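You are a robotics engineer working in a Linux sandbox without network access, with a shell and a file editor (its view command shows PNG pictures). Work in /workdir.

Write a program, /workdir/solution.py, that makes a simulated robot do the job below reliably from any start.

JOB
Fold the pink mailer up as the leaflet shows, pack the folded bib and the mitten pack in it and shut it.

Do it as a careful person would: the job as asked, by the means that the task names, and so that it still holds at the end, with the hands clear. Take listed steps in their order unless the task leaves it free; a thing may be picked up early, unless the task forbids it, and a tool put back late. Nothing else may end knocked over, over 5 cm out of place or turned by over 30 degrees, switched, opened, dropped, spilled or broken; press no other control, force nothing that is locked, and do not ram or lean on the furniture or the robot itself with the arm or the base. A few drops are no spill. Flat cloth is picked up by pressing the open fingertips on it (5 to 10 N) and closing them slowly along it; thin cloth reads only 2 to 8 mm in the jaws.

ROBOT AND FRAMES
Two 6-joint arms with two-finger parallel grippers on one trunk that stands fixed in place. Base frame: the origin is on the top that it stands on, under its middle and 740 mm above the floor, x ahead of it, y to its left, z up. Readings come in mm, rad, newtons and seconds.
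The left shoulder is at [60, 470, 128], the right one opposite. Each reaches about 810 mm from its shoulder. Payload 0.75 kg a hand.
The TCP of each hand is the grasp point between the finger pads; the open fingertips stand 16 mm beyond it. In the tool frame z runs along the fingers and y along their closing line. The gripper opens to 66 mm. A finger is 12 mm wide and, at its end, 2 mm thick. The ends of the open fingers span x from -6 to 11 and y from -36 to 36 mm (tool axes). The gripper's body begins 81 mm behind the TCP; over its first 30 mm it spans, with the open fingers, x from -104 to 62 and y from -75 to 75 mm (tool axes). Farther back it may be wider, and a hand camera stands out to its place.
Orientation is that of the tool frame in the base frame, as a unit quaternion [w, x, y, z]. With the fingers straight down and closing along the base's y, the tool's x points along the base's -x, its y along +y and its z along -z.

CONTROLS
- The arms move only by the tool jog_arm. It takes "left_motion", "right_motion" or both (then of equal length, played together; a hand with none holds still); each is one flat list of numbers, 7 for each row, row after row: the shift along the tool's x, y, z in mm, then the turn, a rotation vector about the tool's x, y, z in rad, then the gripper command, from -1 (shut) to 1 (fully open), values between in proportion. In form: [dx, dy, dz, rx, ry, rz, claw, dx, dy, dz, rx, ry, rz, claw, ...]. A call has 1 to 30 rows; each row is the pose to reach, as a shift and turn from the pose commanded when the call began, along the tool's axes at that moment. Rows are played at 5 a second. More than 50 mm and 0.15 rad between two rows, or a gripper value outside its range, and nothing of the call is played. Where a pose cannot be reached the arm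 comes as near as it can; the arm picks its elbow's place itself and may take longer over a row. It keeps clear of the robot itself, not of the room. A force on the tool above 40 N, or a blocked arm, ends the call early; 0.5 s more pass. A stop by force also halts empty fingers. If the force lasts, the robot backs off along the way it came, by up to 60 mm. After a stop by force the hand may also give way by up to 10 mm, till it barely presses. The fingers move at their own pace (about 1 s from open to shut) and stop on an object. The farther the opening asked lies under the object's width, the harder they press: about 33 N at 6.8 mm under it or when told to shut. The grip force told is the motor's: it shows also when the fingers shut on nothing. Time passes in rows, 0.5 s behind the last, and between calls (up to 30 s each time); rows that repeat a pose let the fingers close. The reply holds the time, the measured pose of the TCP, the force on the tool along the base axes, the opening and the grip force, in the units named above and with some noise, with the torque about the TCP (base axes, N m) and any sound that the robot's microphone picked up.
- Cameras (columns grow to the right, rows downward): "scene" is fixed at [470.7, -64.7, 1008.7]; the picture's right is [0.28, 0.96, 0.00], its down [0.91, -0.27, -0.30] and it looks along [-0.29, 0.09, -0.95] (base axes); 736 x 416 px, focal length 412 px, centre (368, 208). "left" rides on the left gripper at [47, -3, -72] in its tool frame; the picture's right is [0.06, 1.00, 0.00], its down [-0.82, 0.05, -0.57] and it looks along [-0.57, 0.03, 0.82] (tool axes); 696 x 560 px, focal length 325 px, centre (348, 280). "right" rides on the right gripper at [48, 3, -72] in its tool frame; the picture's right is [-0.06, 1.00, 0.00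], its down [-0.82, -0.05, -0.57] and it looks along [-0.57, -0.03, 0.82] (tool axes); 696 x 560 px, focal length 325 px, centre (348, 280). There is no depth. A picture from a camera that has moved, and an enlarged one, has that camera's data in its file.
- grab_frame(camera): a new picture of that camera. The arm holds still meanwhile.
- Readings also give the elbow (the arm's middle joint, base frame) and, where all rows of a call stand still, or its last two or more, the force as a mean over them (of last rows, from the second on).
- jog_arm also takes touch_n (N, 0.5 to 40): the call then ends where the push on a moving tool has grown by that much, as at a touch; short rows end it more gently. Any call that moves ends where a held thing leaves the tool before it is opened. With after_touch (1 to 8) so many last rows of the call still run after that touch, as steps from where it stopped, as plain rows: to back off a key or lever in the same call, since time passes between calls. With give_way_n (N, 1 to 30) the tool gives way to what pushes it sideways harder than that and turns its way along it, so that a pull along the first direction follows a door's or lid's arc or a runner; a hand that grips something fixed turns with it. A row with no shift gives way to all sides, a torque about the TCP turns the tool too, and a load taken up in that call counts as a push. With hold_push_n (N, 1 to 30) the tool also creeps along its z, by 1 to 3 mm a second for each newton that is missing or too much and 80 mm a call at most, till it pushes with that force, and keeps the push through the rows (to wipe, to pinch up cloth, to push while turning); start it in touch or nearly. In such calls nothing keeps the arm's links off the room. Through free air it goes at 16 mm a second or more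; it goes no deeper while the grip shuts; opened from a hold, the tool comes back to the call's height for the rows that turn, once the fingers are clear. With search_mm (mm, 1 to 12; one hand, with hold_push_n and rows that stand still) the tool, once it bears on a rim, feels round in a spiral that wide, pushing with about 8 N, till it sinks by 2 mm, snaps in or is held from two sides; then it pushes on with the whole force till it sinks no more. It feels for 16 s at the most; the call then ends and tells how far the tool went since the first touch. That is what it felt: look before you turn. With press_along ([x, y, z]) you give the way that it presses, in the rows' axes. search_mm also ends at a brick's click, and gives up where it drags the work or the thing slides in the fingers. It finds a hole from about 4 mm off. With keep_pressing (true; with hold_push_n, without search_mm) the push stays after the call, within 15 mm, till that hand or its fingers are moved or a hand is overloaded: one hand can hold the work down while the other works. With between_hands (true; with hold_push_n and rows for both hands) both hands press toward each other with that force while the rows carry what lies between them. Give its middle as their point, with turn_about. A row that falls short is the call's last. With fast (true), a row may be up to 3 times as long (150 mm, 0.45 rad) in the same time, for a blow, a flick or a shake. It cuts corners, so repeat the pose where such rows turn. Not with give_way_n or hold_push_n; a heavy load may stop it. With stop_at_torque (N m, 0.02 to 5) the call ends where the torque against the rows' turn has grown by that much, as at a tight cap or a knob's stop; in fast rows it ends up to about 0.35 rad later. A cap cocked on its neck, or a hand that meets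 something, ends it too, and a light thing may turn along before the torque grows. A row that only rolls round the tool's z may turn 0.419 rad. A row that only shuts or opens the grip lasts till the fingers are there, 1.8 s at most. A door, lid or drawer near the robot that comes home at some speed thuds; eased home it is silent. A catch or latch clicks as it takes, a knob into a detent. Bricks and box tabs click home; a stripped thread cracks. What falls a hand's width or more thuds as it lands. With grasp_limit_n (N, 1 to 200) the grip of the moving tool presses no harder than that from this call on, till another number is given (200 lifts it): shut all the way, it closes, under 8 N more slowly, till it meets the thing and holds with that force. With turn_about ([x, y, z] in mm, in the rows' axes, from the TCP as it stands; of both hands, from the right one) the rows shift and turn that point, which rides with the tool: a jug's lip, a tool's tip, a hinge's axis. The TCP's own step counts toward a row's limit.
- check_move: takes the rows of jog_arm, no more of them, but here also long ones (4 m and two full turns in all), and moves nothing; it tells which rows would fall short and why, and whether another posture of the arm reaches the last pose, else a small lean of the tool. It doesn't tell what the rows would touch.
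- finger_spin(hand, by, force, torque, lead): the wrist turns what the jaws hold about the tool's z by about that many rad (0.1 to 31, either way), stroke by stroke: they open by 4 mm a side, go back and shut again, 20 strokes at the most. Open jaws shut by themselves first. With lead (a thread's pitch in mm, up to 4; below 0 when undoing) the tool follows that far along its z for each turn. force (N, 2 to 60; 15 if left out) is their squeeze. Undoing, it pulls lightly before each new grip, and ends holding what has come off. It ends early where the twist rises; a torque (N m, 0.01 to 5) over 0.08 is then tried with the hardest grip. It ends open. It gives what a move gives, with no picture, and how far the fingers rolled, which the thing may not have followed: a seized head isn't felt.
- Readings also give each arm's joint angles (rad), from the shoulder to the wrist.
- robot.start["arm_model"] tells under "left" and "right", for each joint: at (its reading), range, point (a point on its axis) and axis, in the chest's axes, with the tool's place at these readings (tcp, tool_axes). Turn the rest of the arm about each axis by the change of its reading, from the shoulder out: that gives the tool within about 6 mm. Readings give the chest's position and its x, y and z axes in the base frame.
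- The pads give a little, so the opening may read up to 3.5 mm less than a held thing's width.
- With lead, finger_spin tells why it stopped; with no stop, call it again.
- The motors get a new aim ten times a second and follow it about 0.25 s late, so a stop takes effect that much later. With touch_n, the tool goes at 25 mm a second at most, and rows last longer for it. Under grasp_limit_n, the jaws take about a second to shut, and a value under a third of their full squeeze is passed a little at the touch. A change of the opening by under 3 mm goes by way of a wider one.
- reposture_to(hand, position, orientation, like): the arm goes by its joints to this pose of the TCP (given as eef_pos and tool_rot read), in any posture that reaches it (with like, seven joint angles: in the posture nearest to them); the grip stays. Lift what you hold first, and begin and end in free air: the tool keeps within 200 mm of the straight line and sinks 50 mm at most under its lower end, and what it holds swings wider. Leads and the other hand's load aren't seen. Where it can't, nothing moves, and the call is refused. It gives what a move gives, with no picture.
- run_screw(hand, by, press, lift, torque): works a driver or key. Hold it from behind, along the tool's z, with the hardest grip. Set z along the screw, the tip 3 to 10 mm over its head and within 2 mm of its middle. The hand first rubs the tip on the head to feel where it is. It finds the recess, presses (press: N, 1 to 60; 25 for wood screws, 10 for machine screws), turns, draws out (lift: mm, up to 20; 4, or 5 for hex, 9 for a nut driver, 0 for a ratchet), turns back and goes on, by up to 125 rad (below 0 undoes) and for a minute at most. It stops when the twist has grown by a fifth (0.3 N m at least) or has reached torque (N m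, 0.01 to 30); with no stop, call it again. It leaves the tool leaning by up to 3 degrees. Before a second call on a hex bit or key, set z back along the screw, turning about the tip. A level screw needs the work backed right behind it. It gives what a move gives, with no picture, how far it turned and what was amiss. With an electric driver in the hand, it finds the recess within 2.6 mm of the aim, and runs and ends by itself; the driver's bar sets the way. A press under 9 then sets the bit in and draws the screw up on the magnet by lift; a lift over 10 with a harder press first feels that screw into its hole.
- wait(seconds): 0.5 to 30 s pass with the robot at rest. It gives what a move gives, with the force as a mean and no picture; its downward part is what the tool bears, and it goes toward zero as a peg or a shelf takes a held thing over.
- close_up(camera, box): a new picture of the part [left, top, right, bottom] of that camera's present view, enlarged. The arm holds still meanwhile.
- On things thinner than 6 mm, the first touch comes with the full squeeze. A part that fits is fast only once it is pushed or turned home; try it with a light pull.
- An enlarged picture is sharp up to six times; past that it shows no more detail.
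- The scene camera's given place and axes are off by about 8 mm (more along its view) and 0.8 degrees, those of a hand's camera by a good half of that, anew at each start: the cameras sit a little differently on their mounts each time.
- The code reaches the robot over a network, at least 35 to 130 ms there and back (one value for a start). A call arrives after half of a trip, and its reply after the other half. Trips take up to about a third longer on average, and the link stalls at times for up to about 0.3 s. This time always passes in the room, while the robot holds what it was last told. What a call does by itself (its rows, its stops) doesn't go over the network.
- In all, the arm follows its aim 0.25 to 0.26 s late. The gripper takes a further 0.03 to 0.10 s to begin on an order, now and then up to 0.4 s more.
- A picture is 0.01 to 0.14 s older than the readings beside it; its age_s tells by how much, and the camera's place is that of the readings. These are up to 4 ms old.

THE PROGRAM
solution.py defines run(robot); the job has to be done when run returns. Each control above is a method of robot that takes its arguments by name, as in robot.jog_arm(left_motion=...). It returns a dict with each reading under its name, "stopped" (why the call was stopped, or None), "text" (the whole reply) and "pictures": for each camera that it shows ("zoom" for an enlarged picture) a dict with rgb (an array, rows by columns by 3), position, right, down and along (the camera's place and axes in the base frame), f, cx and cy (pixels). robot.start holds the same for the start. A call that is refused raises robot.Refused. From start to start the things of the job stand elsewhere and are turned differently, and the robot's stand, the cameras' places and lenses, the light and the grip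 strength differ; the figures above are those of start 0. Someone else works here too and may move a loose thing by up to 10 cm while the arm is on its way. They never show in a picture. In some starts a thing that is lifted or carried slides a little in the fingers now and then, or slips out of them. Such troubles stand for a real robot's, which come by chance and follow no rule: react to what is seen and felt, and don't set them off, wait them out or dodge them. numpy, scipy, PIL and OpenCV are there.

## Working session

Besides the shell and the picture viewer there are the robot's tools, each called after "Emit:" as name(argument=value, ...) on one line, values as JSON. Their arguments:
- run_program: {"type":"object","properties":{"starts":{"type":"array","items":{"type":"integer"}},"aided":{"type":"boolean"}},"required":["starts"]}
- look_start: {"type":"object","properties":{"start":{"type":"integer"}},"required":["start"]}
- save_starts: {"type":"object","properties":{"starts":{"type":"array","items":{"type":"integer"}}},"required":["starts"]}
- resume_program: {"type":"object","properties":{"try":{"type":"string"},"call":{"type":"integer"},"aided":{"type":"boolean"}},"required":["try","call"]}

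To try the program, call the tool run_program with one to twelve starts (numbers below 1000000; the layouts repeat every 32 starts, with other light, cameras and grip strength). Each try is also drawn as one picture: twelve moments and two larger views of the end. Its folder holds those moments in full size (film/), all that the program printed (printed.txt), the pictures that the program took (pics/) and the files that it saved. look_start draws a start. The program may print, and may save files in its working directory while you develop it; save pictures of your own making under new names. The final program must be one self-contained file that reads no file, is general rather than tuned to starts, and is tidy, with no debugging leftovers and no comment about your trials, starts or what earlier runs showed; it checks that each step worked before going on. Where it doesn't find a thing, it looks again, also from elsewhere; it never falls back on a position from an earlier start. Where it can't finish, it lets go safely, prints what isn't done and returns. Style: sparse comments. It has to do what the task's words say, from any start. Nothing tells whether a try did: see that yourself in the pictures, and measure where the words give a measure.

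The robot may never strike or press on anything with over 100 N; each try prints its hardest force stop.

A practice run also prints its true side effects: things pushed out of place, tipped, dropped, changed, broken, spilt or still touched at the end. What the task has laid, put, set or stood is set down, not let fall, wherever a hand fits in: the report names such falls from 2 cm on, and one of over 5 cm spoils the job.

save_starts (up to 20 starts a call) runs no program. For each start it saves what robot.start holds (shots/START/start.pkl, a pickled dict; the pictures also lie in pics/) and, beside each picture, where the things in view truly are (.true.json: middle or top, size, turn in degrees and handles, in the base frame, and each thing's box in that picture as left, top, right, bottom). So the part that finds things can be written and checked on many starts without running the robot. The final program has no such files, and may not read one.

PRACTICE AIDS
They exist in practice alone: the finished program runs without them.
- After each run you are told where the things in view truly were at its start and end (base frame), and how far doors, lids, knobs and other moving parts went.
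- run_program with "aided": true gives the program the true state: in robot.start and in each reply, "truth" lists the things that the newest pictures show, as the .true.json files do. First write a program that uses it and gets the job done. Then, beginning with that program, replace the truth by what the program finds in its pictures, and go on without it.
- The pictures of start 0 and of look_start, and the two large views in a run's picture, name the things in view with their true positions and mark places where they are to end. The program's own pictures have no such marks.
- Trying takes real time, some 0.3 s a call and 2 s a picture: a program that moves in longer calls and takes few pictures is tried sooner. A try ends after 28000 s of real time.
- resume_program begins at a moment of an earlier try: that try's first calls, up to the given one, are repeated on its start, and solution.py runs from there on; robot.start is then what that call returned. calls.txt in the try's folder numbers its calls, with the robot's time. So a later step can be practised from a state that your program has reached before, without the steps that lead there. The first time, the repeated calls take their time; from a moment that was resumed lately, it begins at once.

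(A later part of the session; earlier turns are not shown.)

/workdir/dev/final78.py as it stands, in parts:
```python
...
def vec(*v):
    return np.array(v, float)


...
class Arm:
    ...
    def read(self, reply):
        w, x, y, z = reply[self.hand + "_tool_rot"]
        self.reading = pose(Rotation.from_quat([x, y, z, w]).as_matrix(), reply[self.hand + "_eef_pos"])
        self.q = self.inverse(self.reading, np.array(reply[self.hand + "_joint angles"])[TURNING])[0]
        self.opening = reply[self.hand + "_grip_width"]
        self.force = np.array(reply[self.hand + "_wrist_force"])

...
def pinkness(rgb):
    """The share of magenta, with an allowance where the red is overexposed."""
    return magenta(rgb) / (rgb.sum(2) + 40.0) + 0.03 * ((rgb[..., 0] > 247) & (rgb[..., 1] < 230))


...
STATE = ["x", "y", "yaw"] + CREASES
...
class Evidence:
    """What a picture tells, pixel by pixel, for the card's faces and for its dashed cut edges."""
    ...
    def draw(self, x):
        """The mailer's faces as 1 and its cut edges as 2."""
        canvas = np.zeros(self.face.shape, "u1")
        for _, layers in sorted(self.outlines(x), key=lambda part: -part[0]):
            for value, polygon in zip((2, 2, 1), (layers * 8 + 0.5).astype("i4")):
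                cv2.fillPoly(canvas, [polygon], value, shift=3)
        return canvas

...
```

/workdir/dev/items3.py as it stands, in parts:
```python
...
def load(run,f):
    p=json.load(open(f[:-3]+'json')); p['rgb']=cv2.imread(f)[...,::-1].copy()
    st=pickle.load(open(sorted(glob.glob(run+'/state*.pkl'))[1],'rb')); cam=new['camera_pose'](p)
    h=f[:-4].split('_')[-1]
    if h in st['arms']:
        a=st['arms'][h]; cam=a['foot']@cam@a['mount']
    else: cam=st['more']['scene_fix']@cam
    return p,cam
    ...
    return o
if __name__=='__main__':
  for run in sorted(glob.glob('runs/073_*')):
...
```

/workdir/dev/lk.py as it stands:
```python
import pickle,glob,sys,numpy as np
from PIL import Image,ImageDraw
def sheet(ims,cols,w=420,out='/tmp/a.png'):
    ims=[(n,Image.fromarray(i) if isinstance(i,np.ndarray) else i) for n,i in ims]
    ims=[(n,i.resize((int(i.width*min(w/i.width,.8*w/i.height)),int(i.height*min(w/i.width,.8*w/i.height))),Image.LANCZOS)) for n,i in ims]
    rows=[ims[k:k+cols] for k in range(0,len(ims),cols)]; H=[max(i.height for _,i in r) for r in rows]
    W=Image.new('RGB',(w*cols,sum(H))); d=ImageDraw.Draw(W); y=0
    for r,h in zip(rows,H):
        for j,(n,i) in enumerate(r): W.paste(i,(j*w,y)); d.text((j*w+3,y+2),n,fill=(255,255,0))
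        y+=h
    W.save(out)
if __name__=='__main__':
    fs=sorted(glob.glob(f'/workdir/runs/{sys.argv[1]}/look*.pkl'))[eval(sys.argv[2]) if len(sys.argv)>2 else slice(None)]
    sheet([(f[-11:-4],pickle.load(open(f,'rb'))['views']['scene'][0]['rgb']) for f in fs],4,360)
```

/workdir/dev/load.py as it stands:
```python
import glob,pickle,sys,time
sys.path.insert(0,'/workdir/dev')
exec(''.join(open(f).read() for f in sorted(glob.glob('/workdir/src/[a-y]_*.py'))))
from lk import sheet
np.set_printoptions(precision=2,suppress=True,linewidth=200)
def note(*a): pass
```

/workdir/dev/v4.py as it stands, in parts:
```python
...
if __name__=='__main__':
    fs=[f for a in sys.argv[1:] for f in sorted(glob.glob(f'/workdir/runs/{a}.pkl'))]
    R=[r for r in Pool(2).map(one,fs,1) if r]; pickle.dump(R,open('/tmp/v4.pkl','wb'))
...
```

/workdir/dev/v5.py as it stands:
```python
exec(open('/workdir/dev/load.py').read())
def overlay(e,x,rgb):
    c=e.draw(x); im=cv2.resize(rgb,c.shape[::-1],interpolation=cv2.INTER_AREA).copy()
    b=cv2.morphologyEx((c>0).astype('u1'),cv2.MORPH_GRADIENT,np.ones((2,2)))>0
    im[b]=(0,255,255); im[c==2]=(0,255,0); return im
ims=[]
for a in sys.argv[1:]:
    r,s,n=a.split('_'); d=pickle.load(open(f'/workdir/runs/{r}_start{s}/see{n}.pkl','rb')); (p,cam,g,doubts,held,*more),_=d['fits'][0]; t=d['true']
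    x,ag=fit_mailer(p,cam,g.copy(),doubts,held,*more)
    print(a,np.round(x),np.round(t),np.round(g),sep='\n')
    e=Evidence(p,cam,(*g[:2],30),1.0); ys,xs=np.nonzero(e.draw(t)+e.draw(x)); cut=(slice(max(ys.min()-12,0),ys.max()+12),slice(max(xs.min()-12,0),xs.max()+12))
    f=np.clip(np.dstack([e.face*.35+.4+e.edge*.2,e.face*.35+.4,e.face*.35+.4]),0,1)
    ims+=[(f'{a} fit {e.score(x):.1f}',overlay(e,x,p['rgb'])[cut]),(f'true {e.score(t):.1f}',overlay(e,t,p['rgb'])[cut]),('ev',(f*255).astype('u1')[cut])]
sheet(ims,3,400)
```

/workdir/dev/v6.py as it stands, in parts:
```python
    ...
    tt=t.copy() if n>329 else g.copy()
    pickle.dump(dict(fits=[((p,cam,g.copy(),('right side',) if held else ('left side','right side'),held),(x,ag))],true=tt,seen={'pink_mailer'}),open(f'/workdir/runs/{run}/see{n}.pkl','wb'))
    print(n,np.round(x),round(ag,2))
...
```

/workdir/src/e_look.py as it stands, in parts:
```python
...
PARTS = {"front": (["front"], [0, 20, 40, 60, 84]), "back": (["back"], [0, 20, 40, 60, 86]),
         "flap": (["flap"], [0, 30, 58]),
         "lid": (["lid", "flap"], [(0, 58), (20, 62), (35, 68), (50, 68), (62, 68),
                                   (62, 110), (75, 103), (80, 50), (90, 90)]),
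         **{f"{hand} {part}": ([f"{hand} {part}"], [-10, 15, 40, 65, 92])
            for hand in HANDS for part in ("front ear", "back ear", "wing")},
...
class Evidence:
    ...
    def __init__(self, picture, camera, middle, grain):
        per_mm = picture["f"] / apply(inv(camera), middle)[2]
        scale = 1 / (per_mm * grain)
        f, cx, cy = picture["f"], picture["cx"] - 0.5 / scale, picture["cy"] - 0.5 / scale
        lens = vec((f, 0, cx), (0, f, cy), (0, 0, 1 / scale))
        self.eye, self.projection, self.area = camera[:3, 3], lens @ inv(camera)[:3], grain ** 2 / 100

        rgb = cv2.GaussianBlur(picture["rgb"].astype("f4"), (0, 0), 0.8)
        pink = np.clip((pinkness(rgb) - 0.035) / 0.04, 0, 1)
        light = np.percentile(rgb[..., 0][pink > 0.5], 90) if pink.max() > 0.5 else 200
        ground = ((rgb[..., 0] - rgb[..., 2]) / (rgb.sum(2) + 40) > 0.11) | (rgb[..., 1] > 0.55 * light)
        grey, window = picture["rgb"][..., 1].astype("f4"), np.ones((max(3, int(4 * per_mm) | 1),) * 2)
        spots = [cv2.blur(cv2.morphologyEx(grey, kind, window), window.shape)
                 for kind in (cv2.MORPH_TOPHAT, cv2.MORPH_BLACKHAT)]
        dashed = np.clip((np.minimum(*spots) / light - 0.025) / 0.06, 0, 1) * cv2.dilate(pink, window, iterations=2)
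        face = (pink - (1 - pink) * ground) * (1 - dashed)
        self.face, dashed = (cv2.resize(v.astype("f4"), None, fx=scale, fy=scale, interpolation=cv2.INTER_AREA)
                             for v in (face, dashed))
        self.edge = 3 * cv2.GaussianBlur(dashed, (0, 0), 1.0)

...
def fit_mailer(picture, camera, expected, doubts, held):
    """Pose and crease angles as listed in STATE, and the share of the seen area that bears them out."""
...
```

View /tmp/a.png

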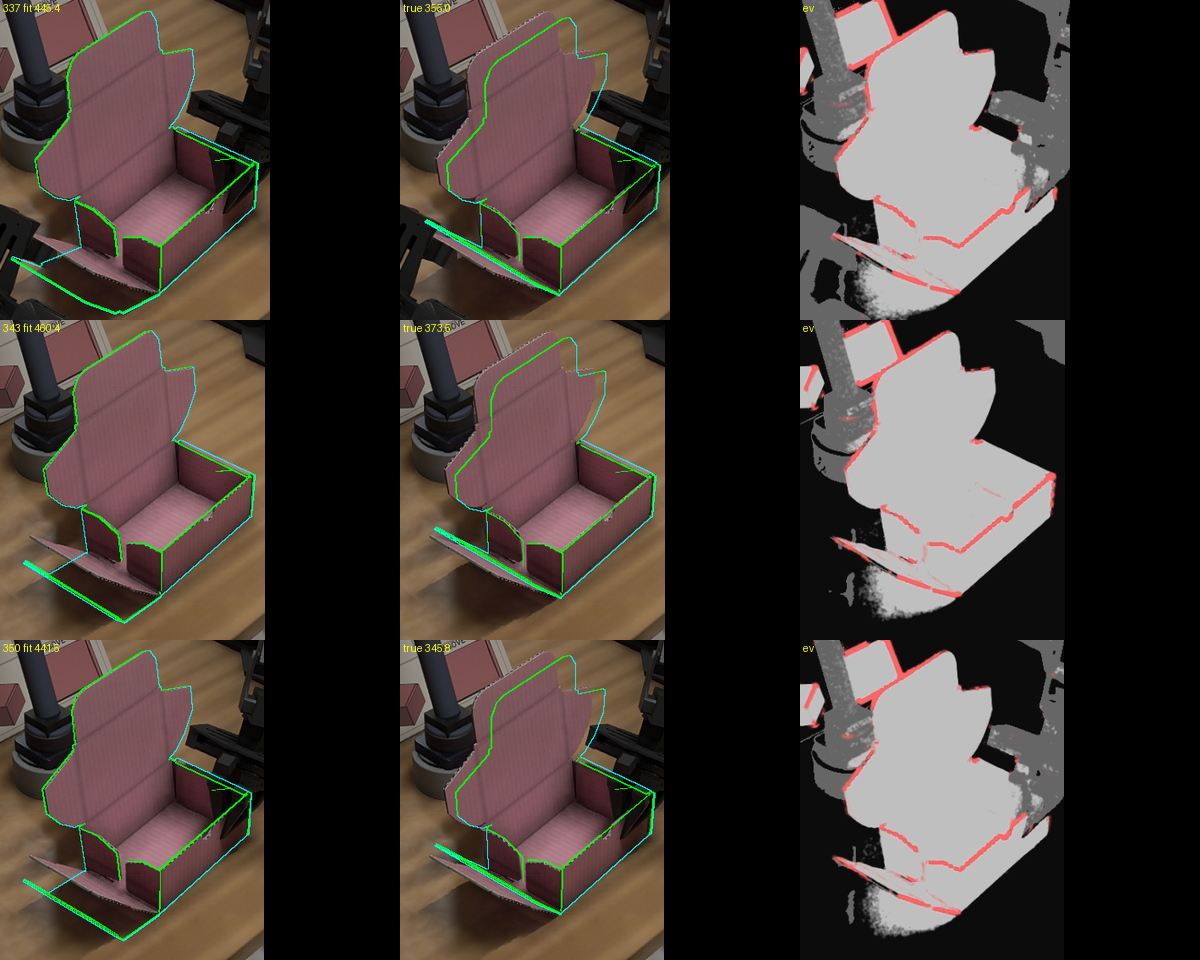

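```bash
cd /workdir && ls runs/*/see*.pkl | cut -d/ -f2 | cut -d_ -f1 | uniq -c | tr '\n' ' '; cat > dev/v7.py <<'E'
exec(open('/workdir/dev/load.py').read())
import os
I=STATE.index
for run in sorted(set(os.path.dirname(f) for a in('058','060','066','072','073','078') for f in glob.glob(f'/workdir/runs/{a}_*/see*.pkl'))):
    for f in sorted(glob.glob(run+'/see*.pkl')):
        d=pickle.load(open(f,'rb')); t=d['true']
        if t is None or not 30<t[I('right outer')]<60: continue
        (p,cam,e,doubts,held,*m),(x,ag)=d['fits'][-1]; x=x.copy()
        if '078' in run: x[-3:]=(47,1,1)
        ev=Evidence(p,cam,(*x[:2],30),1.0); c=ev.draw(x)
        rgb=cv2.resize(cv2.GaussianBlur(p['rgb'].astype('f4'),(0,0),0.8),c.shape[::-1],interpolation=cv2.INTER_AREA)
        b=np.log((rgb[...,2]+8)/(rgb[...,1]+8)); card=(cv2.erode((c==1).astype('u1'),np.ones((5,5)))>0)&(ev.face>.5)
        near=cv2.dilate(c,np.ones((61,61)))>0; out=near&(cv2.dilate(c,np.ones((13,13)))==0)
        wood=out&(ev.face<-.5)&((rgb[...,0]-rgb[...,2])/(rgb.sum(2)+40)>.11); sh=out&(ev.face>.5)
        print(run[14:],np.round(cam[:3,3]),'card',np.percentile(b[card],(0.5,3,50,97)),'wood',np.percentile(b[wood],(10,50,90)) if wood.any() else None,'false',sh.sum(),np.percentile(b[sh],(10,50,90)) if sh.any() else None, 'fit',np.round(d['fits'][-1][1][0][-3:]))
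        break
E
python3 dev/v7.py
```

```text
    192 056     260 057     360 058      18 059     359 060      38 061      25 062       6 063      58 064      17 065     344 066       1 067      62 069       1 071     399 072     348 073       8 077       6 078 058_start33 [357.  75. 963.] card [0.03 0.06 0.09 0.11] wood [-0.3  -0.27 -0.21] false 168 [0.01 0.03 0.04] fit [45.  2.  1.]
058_start38 [ 634.  114. 1332.] card [-0.03 -0.01  0.04  0.05] wood [-0.38 -0.33 -0.28] false 40 [0.08 0.13 0.16] fit [42.  3.  2.]
058_start40 [237.  35. 998.] card [-0.07  0.01  0.04  0.05] wood [-0.33 -0.3  -0.24] false 8 [-0.02 -0.01 -0.  ] fit [46. -0.  0.]
058_start42 [ 485. -103. 1018.] card [0.01 0.04 0.07 0.09] wood [-0.32 -0.29 -0.24] false 40 [0.11 0.13 0.17] fit [47. -1. -1.]
058_start45 [ 418.   10. 1016.] card [0.   0.05 0.07 0.09] wood [-0.31 -0.29 -0.22] false 88 [0.01 0.1  0.15] fit [43.  2.  2.]
058_start50 [ 384.  220. 1061.] card [-0.03  0.01  0.03  0.05] wood [-0.36 -0.33 -0.29] false 0 None fit [41.  4.  6.]
058_start52 [272.  61. 992.] card [-0.03 -0.01  0.01  0.03] wood [-0.36 -0.34 -0.3 ] false 16 [-0.04 -0.04 -0.03] fit [42.  0.  5.]
058_start53 [ 575. -410. 1372.] card [-0.04 -0.02  0.03  0.05] wood [-0.35 -0.34 -0.32] false 49 [0.06 0.08 0.11] fit [47.  0. -2.]
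058_start55 [ 432.  101. 1049.] card [-0.01  0.04  0.06  0.09] wood [-0.33 -0.29 -0.24] false 186 [0.   0.1  0.15] fit [46. -0.  2.]
058_start58 [ 499.  181. 1076.] card [-0.02  0.01  0.05  0.07] wood [-0.35 -0.32 -0.28] false 15 [0.09 0.11 0.15] fit [50. -2. -2.]
058_start61 [ 454.  -43. 1019.] card [-0.03  0.01  0.04  0.06] wood [-0.36 -0.33 -0.25] false 122 [0.05 0.09 0.13] fit [46. -0. -0.]
058_start63 [ 412.  249. 1003.] card [-0.05 -0.01  0.01  0.03] wood [-0.4  -0.37 -0.32] false 25 [-0.01  0.04  0.07] fit [43.  1.  3.]
060_start64 [ 760. -715. 1020.] card [-0.43 -0.22 -0.02  0.03] wood [-0.46 -0.42 -0.37] false 456 [-0.11 -0.03  0.07] fit [32.  2.  6.]
060_start66 [ 333.   35. 1016.] card [-0.02  0.    0.03  0.05] wood [-0.35 -0.32 -0.25] false 77 [-0.05 -0.04 -0.02] fit [45.  2.  2.]
060_start67 [ 392.  -15. 1007.] card [-0.02  0.01  0.03  0.05] wood [-0.34 -0.32 -0.23] false 395 [-0.04 -0.01  0.09] fit [43.  3.  2.]
060_start73 [374.  79. 995.] card [-0.05 -0.01  0.01  0.03] wood [-0.38 -0.34 -0.27] false 1 [-0.05 -0.05 -0.05] fit [44.  2.  1.]
060_start75 [ 386.  -30. 1043.] card [-0.03  0.01  0.04  0.06] wood [-0.34 -0.32 -0.23] false 293 [-0.04 -0.01  0.  ] fit [45.  2.  1.]
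060_start76 [ 370. -136.  964.] card [0.01 0.04 0.06 0.08] wood [-0.31 -0.28 -0.21] false 64 [0.   0.02 0.03] fit [45.  1.  0.]
060_start83 [274. 131. 972.] card [-0.03 -0.01  0.01  0.02] wood [-0.39 -0.34 -0.29] false 0 None fit [46.  1.  1.]
060_start86 [ 466.  325. 1289.] card [-0.06 -0.02  0.    0.02] wood [-0.4  -0.37 -0.33] false 4 [0.05 0.07 0.09] fit [45.  5. -2.]
060_start89 [ 337.  122. 1092.] card [0.04 0.08 0.1  0.12] wood [-0.28 -0.25 -0.21] false 38 [0.01 0.02 0.06] fit [45. -1.  2.]
060_start91 [ 371.  218. 1032.] card [-0.09 -0.04 -0.01  0.01] wood [-0.42 -0.38 -0.33] false 0 None fit [44.  2.  3.]
060_start92 [ 316.  173. 1032.] card [-0.03 -0.01  0.01  0.02] wood [-0.4  -0.36 -0.31] false 0 None fit [42.  4.  2.]
066_start100 [ 517.   94. 1036.] card [0.02 0.04 0.1  0.12] wood [-0.3  -0.27 -0.22] false 593 [0.04 0.14 0.2 ] fit [46. -1.  0.]
066_start101 [300. 321. 969.] card [-0.06 -0.04 -0.02  0.  ] wood [-0.42 -0.4  -0.36] false 0 None fit [46.  2.  1.]
066_start102 [ 402.  171. 1096.] card [-0.09 -0.05 -0.02 -0.01] wood [-0.43 -0.38 -0.32] false 0 None fit [46. -0.  0.]
066_start103 [ 320. -231. 1050.] card [-0.05 -0.03 -0.    0.02] wood [-0.38 -0.35 -0.29] false 0 None fit [45.  2. -1.]
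066_start106 [ 516. -133. 1002.] card [-0.02  0.01  0.05  0.06] wood [-0.34 -0.31 -0.27] false 43 [0.06 0.11 0.15] fit [43.  1.  2.]
066_start110 [ 247.   40. 1030.] card [-0.1  -0.04 -0.02 -0.  ] wood [-0.38 -0.35 -0.28] false 2 [-0.07 -0.05 -0.04] fit [42. -0.  6.]
066_start111 [ 333.  179. 1055.] card [-0.01  0.02  0.05  0.06] wood [-0.33 -0.31 -0.27] false 25 [-0.05 -0.03 -0.01] fit [45. -1.  5.]
066_start113 [ 504.  233. 1346.] card [-0.    0.04  0.06  0.08] wood [-0.33 -0.3  -0.26] false 37 [0.09 0.14 0.17] fit [48. -1. -1.]
066_start114 [ 349.   76. 1087.] card [-0.02  0.01  0.03  0.05] wood [-0.34 -0.32 -0.26] false 28 [-0.04 -0.03 -0.02] fit [45.  2.  2.]
066_start117 [ 420. -352. 1048.] card [-0.06 -0.01  0.02  0.05] wood [-0.36 -0.35 -0.32] false 63 [-0.05  0.01  0.08] fit [47. -1.  0.]
066_start126 [366. 108. 999.] card [-0.06 -0.02  0.    0.02] wood [-0.39 -0.35 -0.3 ] false 41 [-0.07 -0.06 -0.06] fit [44.  2.  2.]
072_start207 [ 385.  174. 1057.] card [-0.05 -0.01  0.01  0.03] wood [-0.38 -0.35 -0.3 ] false 5 [-0.08 -0.07 -0.06] fit [45.  1.  1.]
072_start212 [335. 212. 937.] card [0.   0.02 0.05 0.06] wood [-0.37 -0.34 -0.3 ] false 9 [0.02 0.06 0.08] fit [45. -0.  0.]
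072_start213 [ 422. -469. 1023.] card [-0.04  0.01  0.04  0.08] wood [-0.36 -0.34 -0.32] false 8 [-0.01 -0.    0.01] fit [46.  0.  1.]
072_start214 [383. 170. 981.] card [-0.02  0.03  0.05  0.07] wood [-0.34 -0.31 -0.26] false 222 [0.01 0.09 0.14] fit [46. -2.  0.]
072_start215 [ 369.  212. 1012.] card [-0.06  0.01  0.03  0.05] wood [-0.39 -0.35 -0.3 ] false 1 [-0.04 -0.04 -0.04] fit [46.  0.  0.]
072_start216 [ 377. -265.  968.] card [-0.02  0.01  0.04  0.07] wood [-0.35 -0.32 -0.27] false 0 None fit [49. -2. -2.]
072_start217 [ 331.  129. 1106.] card [-0.08 -0.05 -0.02 -0.01] wood [-0.41 -0.38 -0.32] false 9 [-0.09 -0.08 -0.08] fit [46.  1.  1.]
072_start218 [ 362.   57. 1118.] card [-0.09 -0.06 -0.04 -0.02] wood [-0.41 -0.39 -0.32] false 50 [-0.1  -0.08 -0.07] fit [46. -2.  1.]
072_start219 [ 332.   38. 1050.] card [-0.01  0.01  0.03  0.05] wood [-0.35 -0.31 -0.24] false 35 [-0.05 -0.02 -0.01] fit [45.  3.  1.]
072_start220 [ 365.   76. 1020.] card [-0.07 -0.03 -0.    0.02] wood [-0.4  -0.35 -0.28] false 92 [-0.07 -0.06 -0.05] fit [44.  4. -1.]
072_start221 [525. -52. 983.] card [-0.    0.02  0.07  0.09] wood [-0.33 -0.3  -0.24] false 142 [0.1  0.15 0.17] fit [43.  2.  2.]
072_start239 [ 366.  150. 1070.] card [-0.06 -0.02  0.    0.02] wood [-0.38 -0.35 -0.3 ] false 28 [-0.09 -0.07 -0.04] fit [45.  1.  3.]
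073_start303 [ 591.  254. 1349.] card [-0.07 -0.05  0.    0.02] wood [-0.4  -0.37 -0.33] false 228 [-0.05  0.05  0.09] fit [45.  2.  1.]
073_start304 [ 458.  -63. 1067.] card [-0.04 -0.    0.02  0.04] wood [-0.37 -0.35 -0.26] false 89 [-0.04 -0.03  0.05] fit [46.  0. -1.]
073_start305 [ 695. -684. 1097.] card [-0.01  0.    0.07  0.11] wood [-0.35 -0.32 -0.28] false 238 [-0.24  0.1   0.16] fit [45. -2.  5.]
073_start306 [ 334.   63. 1083.] card [0.02 0.06 0.08 0.1 ] wood [-0.29 -0.27 -0.22] false 161 [-0.01  0.01  0.03] fit [44.  3.  1.]
073_start311 [ 402.  -39. 1046.] card [-0.02  0.02  0.05  0.06] wood [-0.33 -0.31 -0.24] false 0 None fit [45.  1.  1.]
073_start313 [ 322.  379. 1039.] card [-0.08 -0.04 -0.02  0.  ] wood [-0.43 -0.41 -0.37] false 0 None fit [44.  0.  2.]
073_start314 [ 493.  170. 1431.] card [-0.04  0.    0.03  0.05] wood [-0.35 -0.33 -0.28] false 0 None fit [45.  1.  1.]
073_start316 [ 347.   97. 1031.] card [-0.02  0.02  0.04  0.05] wood [-0.37 -0.31 -0.25] false 102 [-0.03 -0.02 -0.01] fit [47. -0.  0.]
073_start317 [ 319.  -88. 1026.] card [-0.11 -0.08 -0.06 -0.04] wood [-0.43 -0.41 -0.32] false 52 [-0.12 -0.11 -0.09] fit [45.  2.  1.]
073_start318 [ 299.   97. 1020.] card [-0.06 -0.01  0.01  0.03] wood [-0.36 -0.33 -0.28] false 27 [-0.06 -0.05 -0.04] fit [45.  0.  0.]
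073_start319 [ 283.  -37. 1048.] card [-0.07 -0.    0.03  0.06] wood [-0.32 -0.29 -0.2 ] false 229 [-0.04 -0.02 -0.  ] fit [45.  2.  0.]
078_start515 [ 854. -710.  845.] card [-0.17  0.    0.06  0.12] wood [-0.36 -0.32 -0.27] false 4734 [-0.23 -0.13  0.01] fit [18.  3. 26.]
```

```bash
cd /workdir && python3 - <<'E'
f='src/e_look.py'; s=open(f).read()
old='''        pink = np.clip((pinkness(rgb) - 0.035) / 0.04, 0, 1)
        light = np.percentile(rgb[..., 0][pink > 0.5], 90) if pink.max() > 0.5 else 200
'''
new='''        pink, light = np.clip((pinkness(rgb) - 0.035) / 0.04, 0, 1), 200
        if pink.max() > 0.5:
            light, blue = np.percentile(rgb[..., 0][pink > 0.5], 90), np.log((rgb[..., 2] + 8) / (rgb[..., 1] + 8))
            # Wood in the card's shade looks pink too, but it has less blue.
            pink *= np.clip((blue - np.median(blue[pink > 0.5]) + 0.15) / 0.06, 0, 1)
'''
assert old in s; open(f,'w').write(s.replace(old,new))
E
python3 dev/v6.py; time python3 dev/v4.py "073_start305/see*" "060_start64/see*"
```

```text
329 [208.   2.   6.   0.   0.  90.  84.  92.  92.   0.  90.  84.  95.  92.  92.   0.   2.  -1.  -1.] 0.96
337 [208.   2.   6.   0.   0.  90.  84.  92.  92.   0.  90.  84.  95.  92.  92.   0.  45.   2.   1.] 0.95
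343 [209.   1.   5.   0.   0.  90.  84.  92.  92.   0.  89.  84.  95.  92.  92.   0.  45.   2.   1.] 0.97
350 [208.  -2.   6.   0.   0.  90.  84.  92.  92.   0.  90.  84.  95.  92.  92.   0.  45.  -1.   1.] 0.95
357 [208.  -1.   5.   0.   0.  90.  84.  92.  92.   0.  90.  84.  95.  92.  92.   0.  48.   4.  -1.] 0.95
363 [209.   1.   5.   0.   0.  90.  83.  92.  92.   0.  91.  84.  95.  92.  92.   0.  46.   5.  -0.] 0.97
['x', 'y', 'yaw', 'lid', 'flap', 'front', 'back', 'left front ear', 'left back ear', 'left wing', 'left outer', 'left top', 'left inner', 'right front ear', 'right back ear', 'right wing', 'right outer', 'right top', 'right inner']
073_305 439 [ 1.7  3.1 -0.9] old [ 2.  0. -1.]  [86.  0.] lid
060_64 576 [-0.4 24.3  2.5] old [2. 0. 0.] flap:113/88 [79.  0.] lid
060_64 578 [0.8 3.4 0.5] old [1. 2. 0.] flap:113/88 [98.  1.] lid
73 rms [0.69 3.12 0.51] mean [0.26 0.62 0.24] t 0.28206726949508876
73 rms [0.92 0.95 0.37] mean [ 0.74 -0.44  0.11] t 0.28206726949508876
real	0m11.188s
user	0m20.305s
sys	0m0.938s
```

View /tmp/a.png

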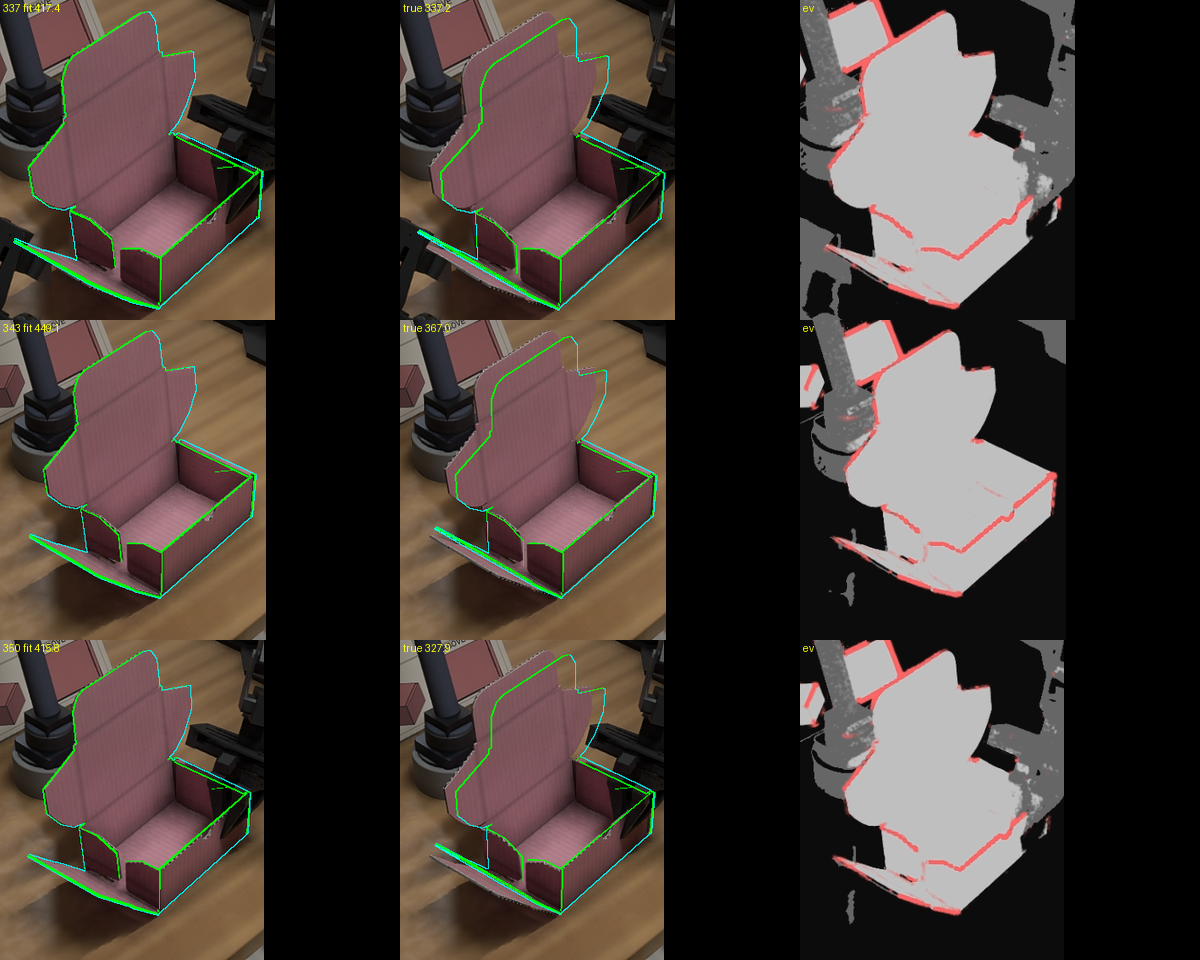

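```bash
cd /workdir && python3 dev/v5.py 060_64_576 073_305_439 060_64_578
```

```text
060_64_576
[230.  45.   8.  89. 113.  89.  90.  89.  93.  93.  89.  86.  94.  94.  93.  94.  90.  86.  94.]
[230.  21.   6.  91.  88.  89.  91.  90.  90.  94.  90.  88.  92.  90.  90.  93.  90.  81.  98.]
[232.  21.   6.  90.  90.  89.  90.  89.  93.  93.  89.  86.  94.  94.  93.  94.  90.  86.  94.]
073_305_439
[234.  23.   6.  91.  90.  89.  90.  93.  92.  90.  90.  86.  94.  92.  93.  91.  94.  86.  94.]
[232.  20.   7.  91.  88.  89.  91.  90.  90.  91.  90.  84.  95.  90.  90.  92.  90.  84.  96.]
[234.  20.   6.  90.  90.  89.  90.  93.  92.  90.  90.  86.  94.  92.  93.  91.  94.  86.  94.]
060_64_578
[231.  24.   6.  96. 113.  89.  90.  89.  93.  93.  89.  86.  94.  94.  93.  94.  90.  86.  94.]
[230.  21.   6.  91.  88.  89.  91.  90.  90.  94.  90.  88.  92.  90.  90.  93.  90.  81.  98.]
[232.  23.   6.  90. 113.  89.  90.  89.  93.  93.  89.  86.  94.  94.  93.  94.  90.  86.  94.]
```

View /tmp/a.png

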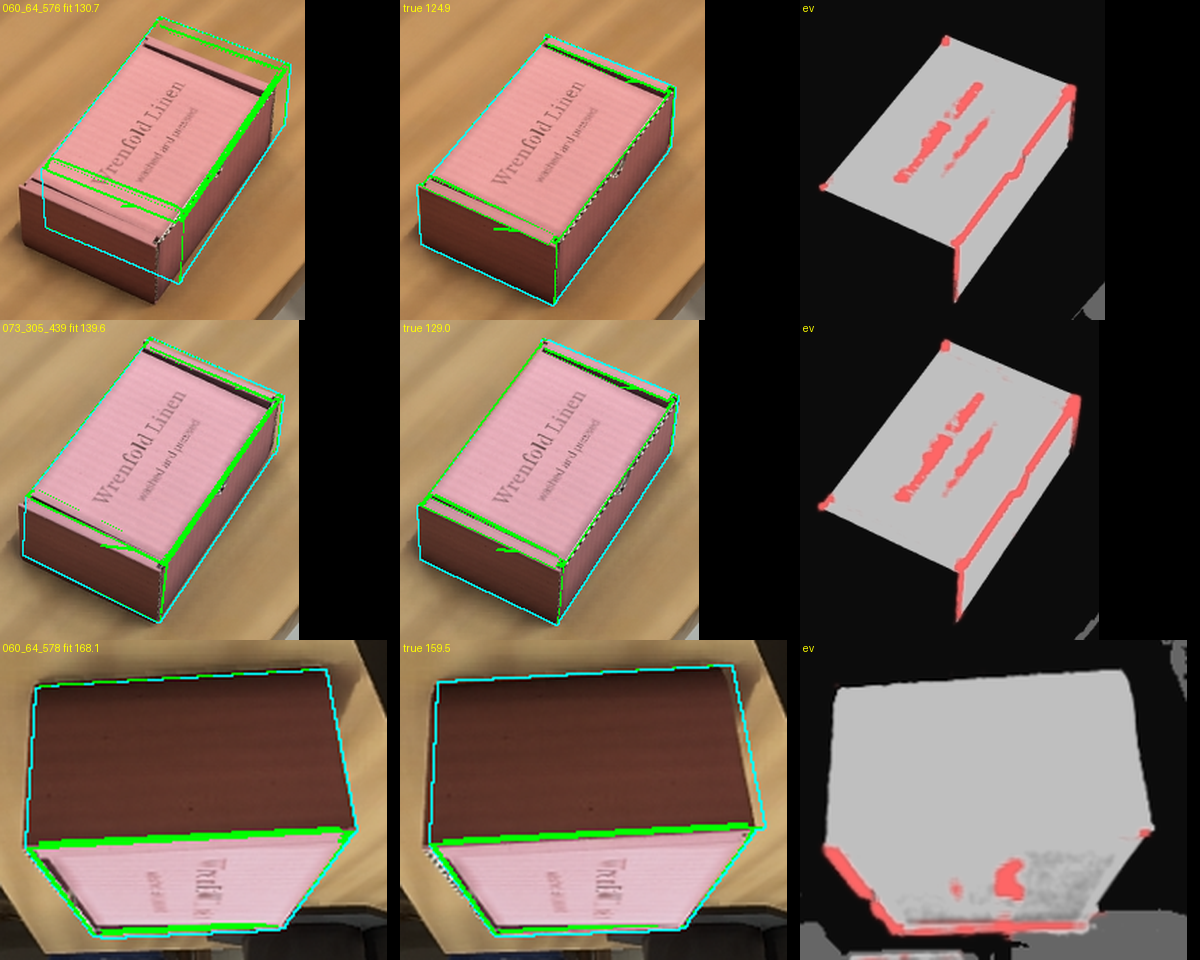

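```bash
cd /workdir && cp dev/bak78/e_look.py src/e_look.py && python3 - <<'E'
f='src/e_look.py'; s=open(f).read()
old='''        light = np.percentile(rgb[..., 0][pink > 0.5], 90) if pink.max() > 0.5 else 200
'''
new='''        card, blue = pink > 0.5, np.log((rgb[..., 2] + 8) / (rgb[..., 1] + 8))
        light, card_blue = (np.percentile(rgb[card, 0], 90), np.median(blue[card])) if card.any() else (200, 0)
        # Wood lit by the card and card lit by the wood are the same brown, which tells nothing.
        plain = np.clip((blue - card_blue + 0.15) / 0.06, FLOOR, 1)
'''
assert old in s; s=s.replace(old,new)
old='face = (pink - (1 - pink) * ground)'; assert old in s
s=s.replace(old,'face = (pink * plain - (1 - pink) * ground)')
open(f,'w').write(s)
E
cat > dev/v8.py <<'E'
exec(open('/workdir/dev/load.py').read())
from multiprocessing import Pool
cv2.setNumThreads(1)
AB=[''.join(w[0] for w in n.split()) if ' ' in n else n for n in STATE]
I=STATE.index
def one(f):
    global FLOOR
    d=pickle.load(open(f,'rb'))
    if d['true'] is None or 'pink_mailer' not in d['seen']: return None
    (p,cam,e,doubts,held,*more),_=d['fits'][0]; t=d['true']
    if any(k not in PARTS for k in doubts): return None
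    ev=[]
    for FLOOR in (1,0): ev.append(Evidence(p,cam,(*e[:2],30),2.0))
    near=cv2.dilate(ev[0].draw(t),np.ones((41,41)))>0; change=(abs(ev[0].face-ev[1].face)*near).sum()*.04
    if change<2.5: return f,None
    out=[]
    for FLOOR in (1,0): out.append(fit_mailer(p,cam,e.copy(),doubts,held))
    return f,out,t,doubts,held,change
if __name__=='__main__':
    fs=[f for a in sys.argv[1:] for f in sorted(glob.glob(f'/workdir/runs/{a}.pkl'))]
    R=[r for r in Pool(2).map(one,fs,4) if r]; n=len(R); R=[r for r in R if r[1]]; pickle.dump(R,open('/tmp/v8.pkl','wb')); print(n,'looks',len(R),'with changed evidence')
    for f,((a,ga),(b,gb)),t,do,held,ch in R:
        d=abs(a-b); bad=[f'{AB[i]}:{a[i]:.0f}>{b[i]:.0f}/{t[i]:.0f}' for i in range(3,len(a)) if d[i]>(3 if STATE[i] in('back','lid','front') else 8)]
        if bad or np.hypot(*d[:2])>2 or d[2]>1.2 or (ga>.9)!=(gb>.9) and not held: print(f[14:-4].replace('start','').replace('/see',' '),np.round((a-t)[:3],1),'>',np.round((b-t)[:3],1),f'{ga:.2f}>{gb:.2f} c{ch:.0f}',' '.join(bad),*do)
    for k in (0,1):
        E=vec(*[r[1][k][0]-r[2] for r in R]); print('rms',np.sqrt((E**2).mean(0)))
E
time python3 dev/v8.py "078*/see*" "073*/see*" "072*/see*" "066*/see*" "060*/see*" "058*/see*" | cut -c1-170
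```

```text
1816 looks 1692 with changed evidence
078_515 337 [-1.9 -0.6  0.8] > [-2.4  0.4  0.4] 0.94>0.97 c44 ro:18>44/49 ri:26>2/1 right side
078_515 343 [-1.1 -0.   0. ] > [-0.5 -1.1  0. ] 0.95>0.97 c36 ro:9>45/49 rt:38>-1/1 left side right side
078_515 350 [-1.  -3.5  0.5] > [-2.1 -1.4  0.4] 0.95>0.96 c42 ro:10>42/49 rt:42>5/1 right side
078_515 357 [-1.8 -1.7  0. ] > [-2.  -1.9  0. ] 0.95>0.97 c47 ro:18>47/49 rt:28>0/1 right side
078_515 363 [ 0.  -2.5  0. ] > [-1.1 -2.1  0.5] 0.95>0.97 c40 ro:14>47/49 ri:37>1/1 left side right side
073_304 150 [-1.2  1.1  0. ] > [ 0.8  0.6 -0.2] 0.98>0.98 c3  back
073_305 193 [ 1.1 -0.6 -0.1] > [-1.3  0.4  0.5] 0.99>0.98 c7  left front ear left back ear right front ear right back ear
073_306 434 [ 1.5 -0.9  1.6] > [1.1 0.1 0.1] 0.98>0.99 c3  lid
073_311 156 [-0.3  1.3  0.3] > [-2.8 -0.7 -0.7] 0.98>0.97 c4 
073_313 153 [ 1.6 -0.7 -0.8] > [-0.9 -0.4 -0.4] 0.98>0.98 c26  back
073_313 240 [-0.2 -1.7 -0.5] > [-0.7  1.1 -0.2] 0.99>0.99 c6  left side
073_313 371 [-1.5 -0.1  0.6] > [-1.9 -0.4 -0.7] 0.99>0.99 c8  flap
073_313 429 [ 2.2 -0.8  0.1] > [0.2 1.2 0.1] 0.97>0.97 c6 lid:82>89/91 lid
073_313 431 [-2.   2.3  1.2] > [-3.   4.3  1.5] 0.98>0.98 c3  lid
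073_314 190 [0.9 0.7 0.7] > [-0.  -1.2  0.6] 0.99>0.99 c7  left front ear left back ear right front ear right back ear
073_314 367 [-1.6  0.  -0. ] > [-1.5  0.2  0.1] 0.92>0.89 c8 back:85>75/83 left wing
073_316 357 [ 0.9 -0.8  0.3] > [ 3.1 -0.8  0.2] 0.99>0.98 c5 
073_316 449 [-1.4  3.7  0.4] > [-1.9  5.3  0.8] 0.96>0.96 c3 lid:90>86/91 lid
073_317 267 [ 2.1  0.9 -0. ] > [ 0.8 -0.7  0.4] 0.99>0.99 c6 
073_317 375 [1.3 0.3 0.5] > [-0.7  1.3  1. ] 0.98>0.98 c7 
073_317 427 [0.7 0.3 0.5] > [ 1.4  0.5 -1. ] 0.99>0.99 c8 lid:89>84/91 lid
073_317 429 [-0.4  3.1 -0.6] > [-1.   4.9  0.6] 0.96>0.97 c6  lid
073_319 276 [1.4 0.  0.7] > [-0.6  1.   1.4] 0.99>0.99 c6  right side
073_319 431 [ 0.5 -1.3  1.1] > [0.9 0.7 0.4] 0.99>0.99 c8  lid
072_212 306 [ 0.9  0.6 -0. ] > [-0.1 -1.4 -0.5] 0.99>1.00 c5  left side right side
072_214 315 [ 0.3 -1.8  0.8] > [-0.   0.7  0.4] 0.98>0.99 c7  left side right side
072_214 490 [ 0.6  1.7 -0.1] > [ 1.6 -0.3 -0.1] 0.99>0.97 c6  lid
072_214 535 [ 1.3 -0.3 -0.5] > [ 1.3 -0.3 -0.5] 0.97>0.97 c7 lid:86>90/84 lid
072_215 156 [-0.2  0.  -0.2] > [1.8 2.  0.3] 0.98>0.98 c8 
072_215 303 [1.6 0.6 0.4] > [ 0.6 -1.9 -0.1] 0.99>1.00 c6  left side right side
072_215 319 [ 0.8 -1.   0.5] > [-1.4 -1.5  0.5] 0.99>0.98 c5 
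072_215 441 [-0.9  2.1  1.3] > [-1.8  4.5  1.9] 0.96>0.96 c4  lid
072_216 400 [0.2 0.6 0.5] > [-2.4  1.9  1. ] 0.99>0.99 c17 
072_217 461 [ 2.2 -0.2 -0.4] > [ 1.6 -0.1 -0.3] 0.98>0.99 c5 lid:86>90/83 lid
072_217 484 [ 1.2 -1.1 -0.1] > [ 2.1 -1.1 -0.7] 0.99>0.98 c5 lid:33>90/83 lid
072_217 506 [-0.5 -0.7 -0.2] > [ 1.5  0.3 -0.2] 0.99>0.98 c5 lid:32>90/79 flap:105>94/99 lid
072_217 529 [ 0.6 -0.1 -0.9] > [ 2.1 -1.1 -0.2] 0.99>0.98 c5 lid:91>86/84 lid
072_219 159 [-1.2  0.9  0.5] > [-0.7 -1.1  0.8] 0.98>0.99 c3 
072_219 435 [-0.7 -0.9  0.9] > [ 0.8 -0.9  1.1] 0.99>0.98 c3 lid:96>87/91 lid
072_220 391 [-0.3  0.7  0.3] > [1.6 1.5 0.6] 0.99>0.97 c7  flap
072_220 520 [ 1.6  1.8 -0.3] > [-0.3  1.8 -1.5] 0.99>0.98 c4 flap:90>101/97 lid
072_239 344 [-0.3  0.5  0.5] > [ 1.3 -0.8  0.2] 0.98>0.98 c7 
072_239 432 [-0.1  0.9  0.1] > [ 1.1  1.4 -0.6] 0.99>0.97 c5 lid:90>86/91 lid
066_100 423 [ 1.9  1.7 -0.1] > [2.6 0.4 0.2] 0.99>0.99 c3 flap:90>105/88 lid
066_101 414 [-4.4 -0.3  0.8] > [-0.8  0.3  0.2] 0.98>0.99 c3 
066_101 432 [-2.  -1.3 -0.3] > [-1.1 -3.6 -0.3] 0.91>0.90 c18  right wing
066_103 348 [1.1 0.  0.1] > [-1.4  0.   0.1] 0.98>0.99 c3  flap
066_117 275 [ 2.1 -2.2  0.3] > [ 0.4 -0.7  0.5] 0.99>0.99 c6  right side
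066_117 302 [-0.1  0.6 -0.2] > [-1.1  2.6  0.3] 1.00>0.99 c21  left side right side
066_117 378 [ 1.9  0.1 -0.3] > [-0.3  1.8  0.4] 0.98>0.99 c23 
066_126 165 [ 1.2  1.7 -0. ] > [ 1.  -1.3  0.1] 0.98>0.98 c6 
066_126 379 [-0.1 -0.3  0.3] > [ 0.3 -0.4 -1. ] 0.99>0.99 c7  flap
060_64 410 [ 2.3 -1.6 -0.4] > [ 3.  -1.1 -0.4] 0.98>0.98 c31 ro:28>45/44 right side
060_64 491 [ 2.4 -1.5 -0. ] > [ 0.4 -0.   0.5] 0.99>0.99 c39  flap
060_64 576 [ 2.  -1.8 -0. ] > [1.  1.2 1. ] 0.98>0.98 c44  lid
060_67 327 [-0.1  2.4 -0. ] > [-0.4  0.4 -1.1] 0.98>0.99 c4 
060_67 412 [-1.8  1.1 -0.3] > [-2.   3.7 -0.5] 0.96>0.96 c57  right wing
060_67 474 [-2.2  1.4 -0.1] > [-2.3  3.6 -0.1] 0.97>0.97 c49  right wing
060_75 430 [ 0.7 -0.4 -0.2] > [ 0.4 -0.   1.2] 0.99>0.99 c6 lid:91>88/91 lid
060_76 301 [ 0.4 -0.8  0.7] > [-0.6  1.2  0.7] 0.99>0.99 c7  left side right side
060_76 401 [-0.5 -1.7  0.5] > [-2.   0.3  0.2] 0.96>0.96 c38  right wing
060_89 462 [ 0.9 -0.2 -0.1] > [ 0.9  0.8 -0.6] 1.00>0.99 c3 lid:88>93/91 lid
060_91 110 [-0.6 -0.5  0.1] > [-0.1 -0.5  0.1] 0.99>0.99 c16 front:-1>3/-0 front
060_91 471 [ 0.2 -0.8  0.8] > [ 0.3 -3.   0.8] 0.98>0.98 c6  lid
060_92 143 [ 1.6 -1.5 -1.1] > [-0.4  0.5 -0.6] 0.97>0.97 c10  back
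058_33 144 [ 1.4 -1.4  0.2] > [0.9 0.9 0.1] 0.98>0.99 c5 
058_33 317 [ 0.4 -0.2 -0.5] > [ 3.3 -1.4 -0.3] 0.99>0.98 c4 
058_33 345 [0.2 0.2 0.9] > [2.1 2.2 0.5] 0.98>0.97 c6  flap left wing
058_33 395 [ 1.   4.  -0.4] > [2.9 3.6 1. ] 0.99>0.98 c4 lid:90>85/91 lid
058_38 176 [ 0.7  0.7 -0. ] > [ 0.2 -1.3 -0. ] 0.99>0.99 c5  left front ear left back ear right front ear right back ear
058_40 460 [-2.1  3.6 -0.1] > [-3.9  5.2 -0.2] 0.99>0.99 c3  lid
058_45 145 [-0.3 -1.   0.1] > [0.3 1.1 0.2] 0.98>0.98 c4 
058_45 217 [ 0.8 -1.3  0.5] > [-1.2  0.7 -0.5] 0.98>0.99 c3 
058_50 466 [ 0.8  0.8 -0.5] > [ 0.5  0.3 -0.2] 0.99>0.98 c4 lid:87>92/91 lid
058_52 190 [-0.   1.9 -0.3] > [ 0.2 -0.6 -0.6] 0.99>0.99 c3  left front ear
058_52 298 [-0.5  1.7 -0.6] > [ 0.9 -0.1 -0.3] 0.98>0.99 c4 
058_53 401 [-0.1  2.2  0.3] > [0.2 3.1 0.5] 0.99>0.99 c4 lid:92>95/91 lid
058_55 178 [-1.1 -0.8  0.1] > [ 1.  -1.3 -0.3] 0.99>0.99 c7 
058_58 393 [-0.2  2.9  0.2] > [-2.   3.5  1.5] 0.98>0.98 c7  lid
058_61 420 [ 2.2  3.5 -0.9] > [ 3.7  3.  -0.4] 0.97>0.96 c3 flap:90>99/88 lid
058_63 393 [-0.1  2.6  0.1] > [-1.3  4.6  0.6] 0.98>0.98 c7  lid
058_63 421 [-3.5  1.4  2.8] > [-2.5  3.9  2.3] 0.98>0.98 c17  lid
rms [1.18 1.09 0.46 3.59 2.59 0.89 0.76 4.87 4.74 5.5  1.08 1.9  1.84 4.84 4.31 2.32 2.11 2.4  1.86]
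rms [1.22 1.2  0.47 3.19 2.64 0.91 0.78 4.87 4.75 5.5  1.06 1.87 1.82 4.85 4.33 2.32 0.85 1.89 1.53]
real	8m54.511s
user	16m32.840s
sys	0m59.873s
```

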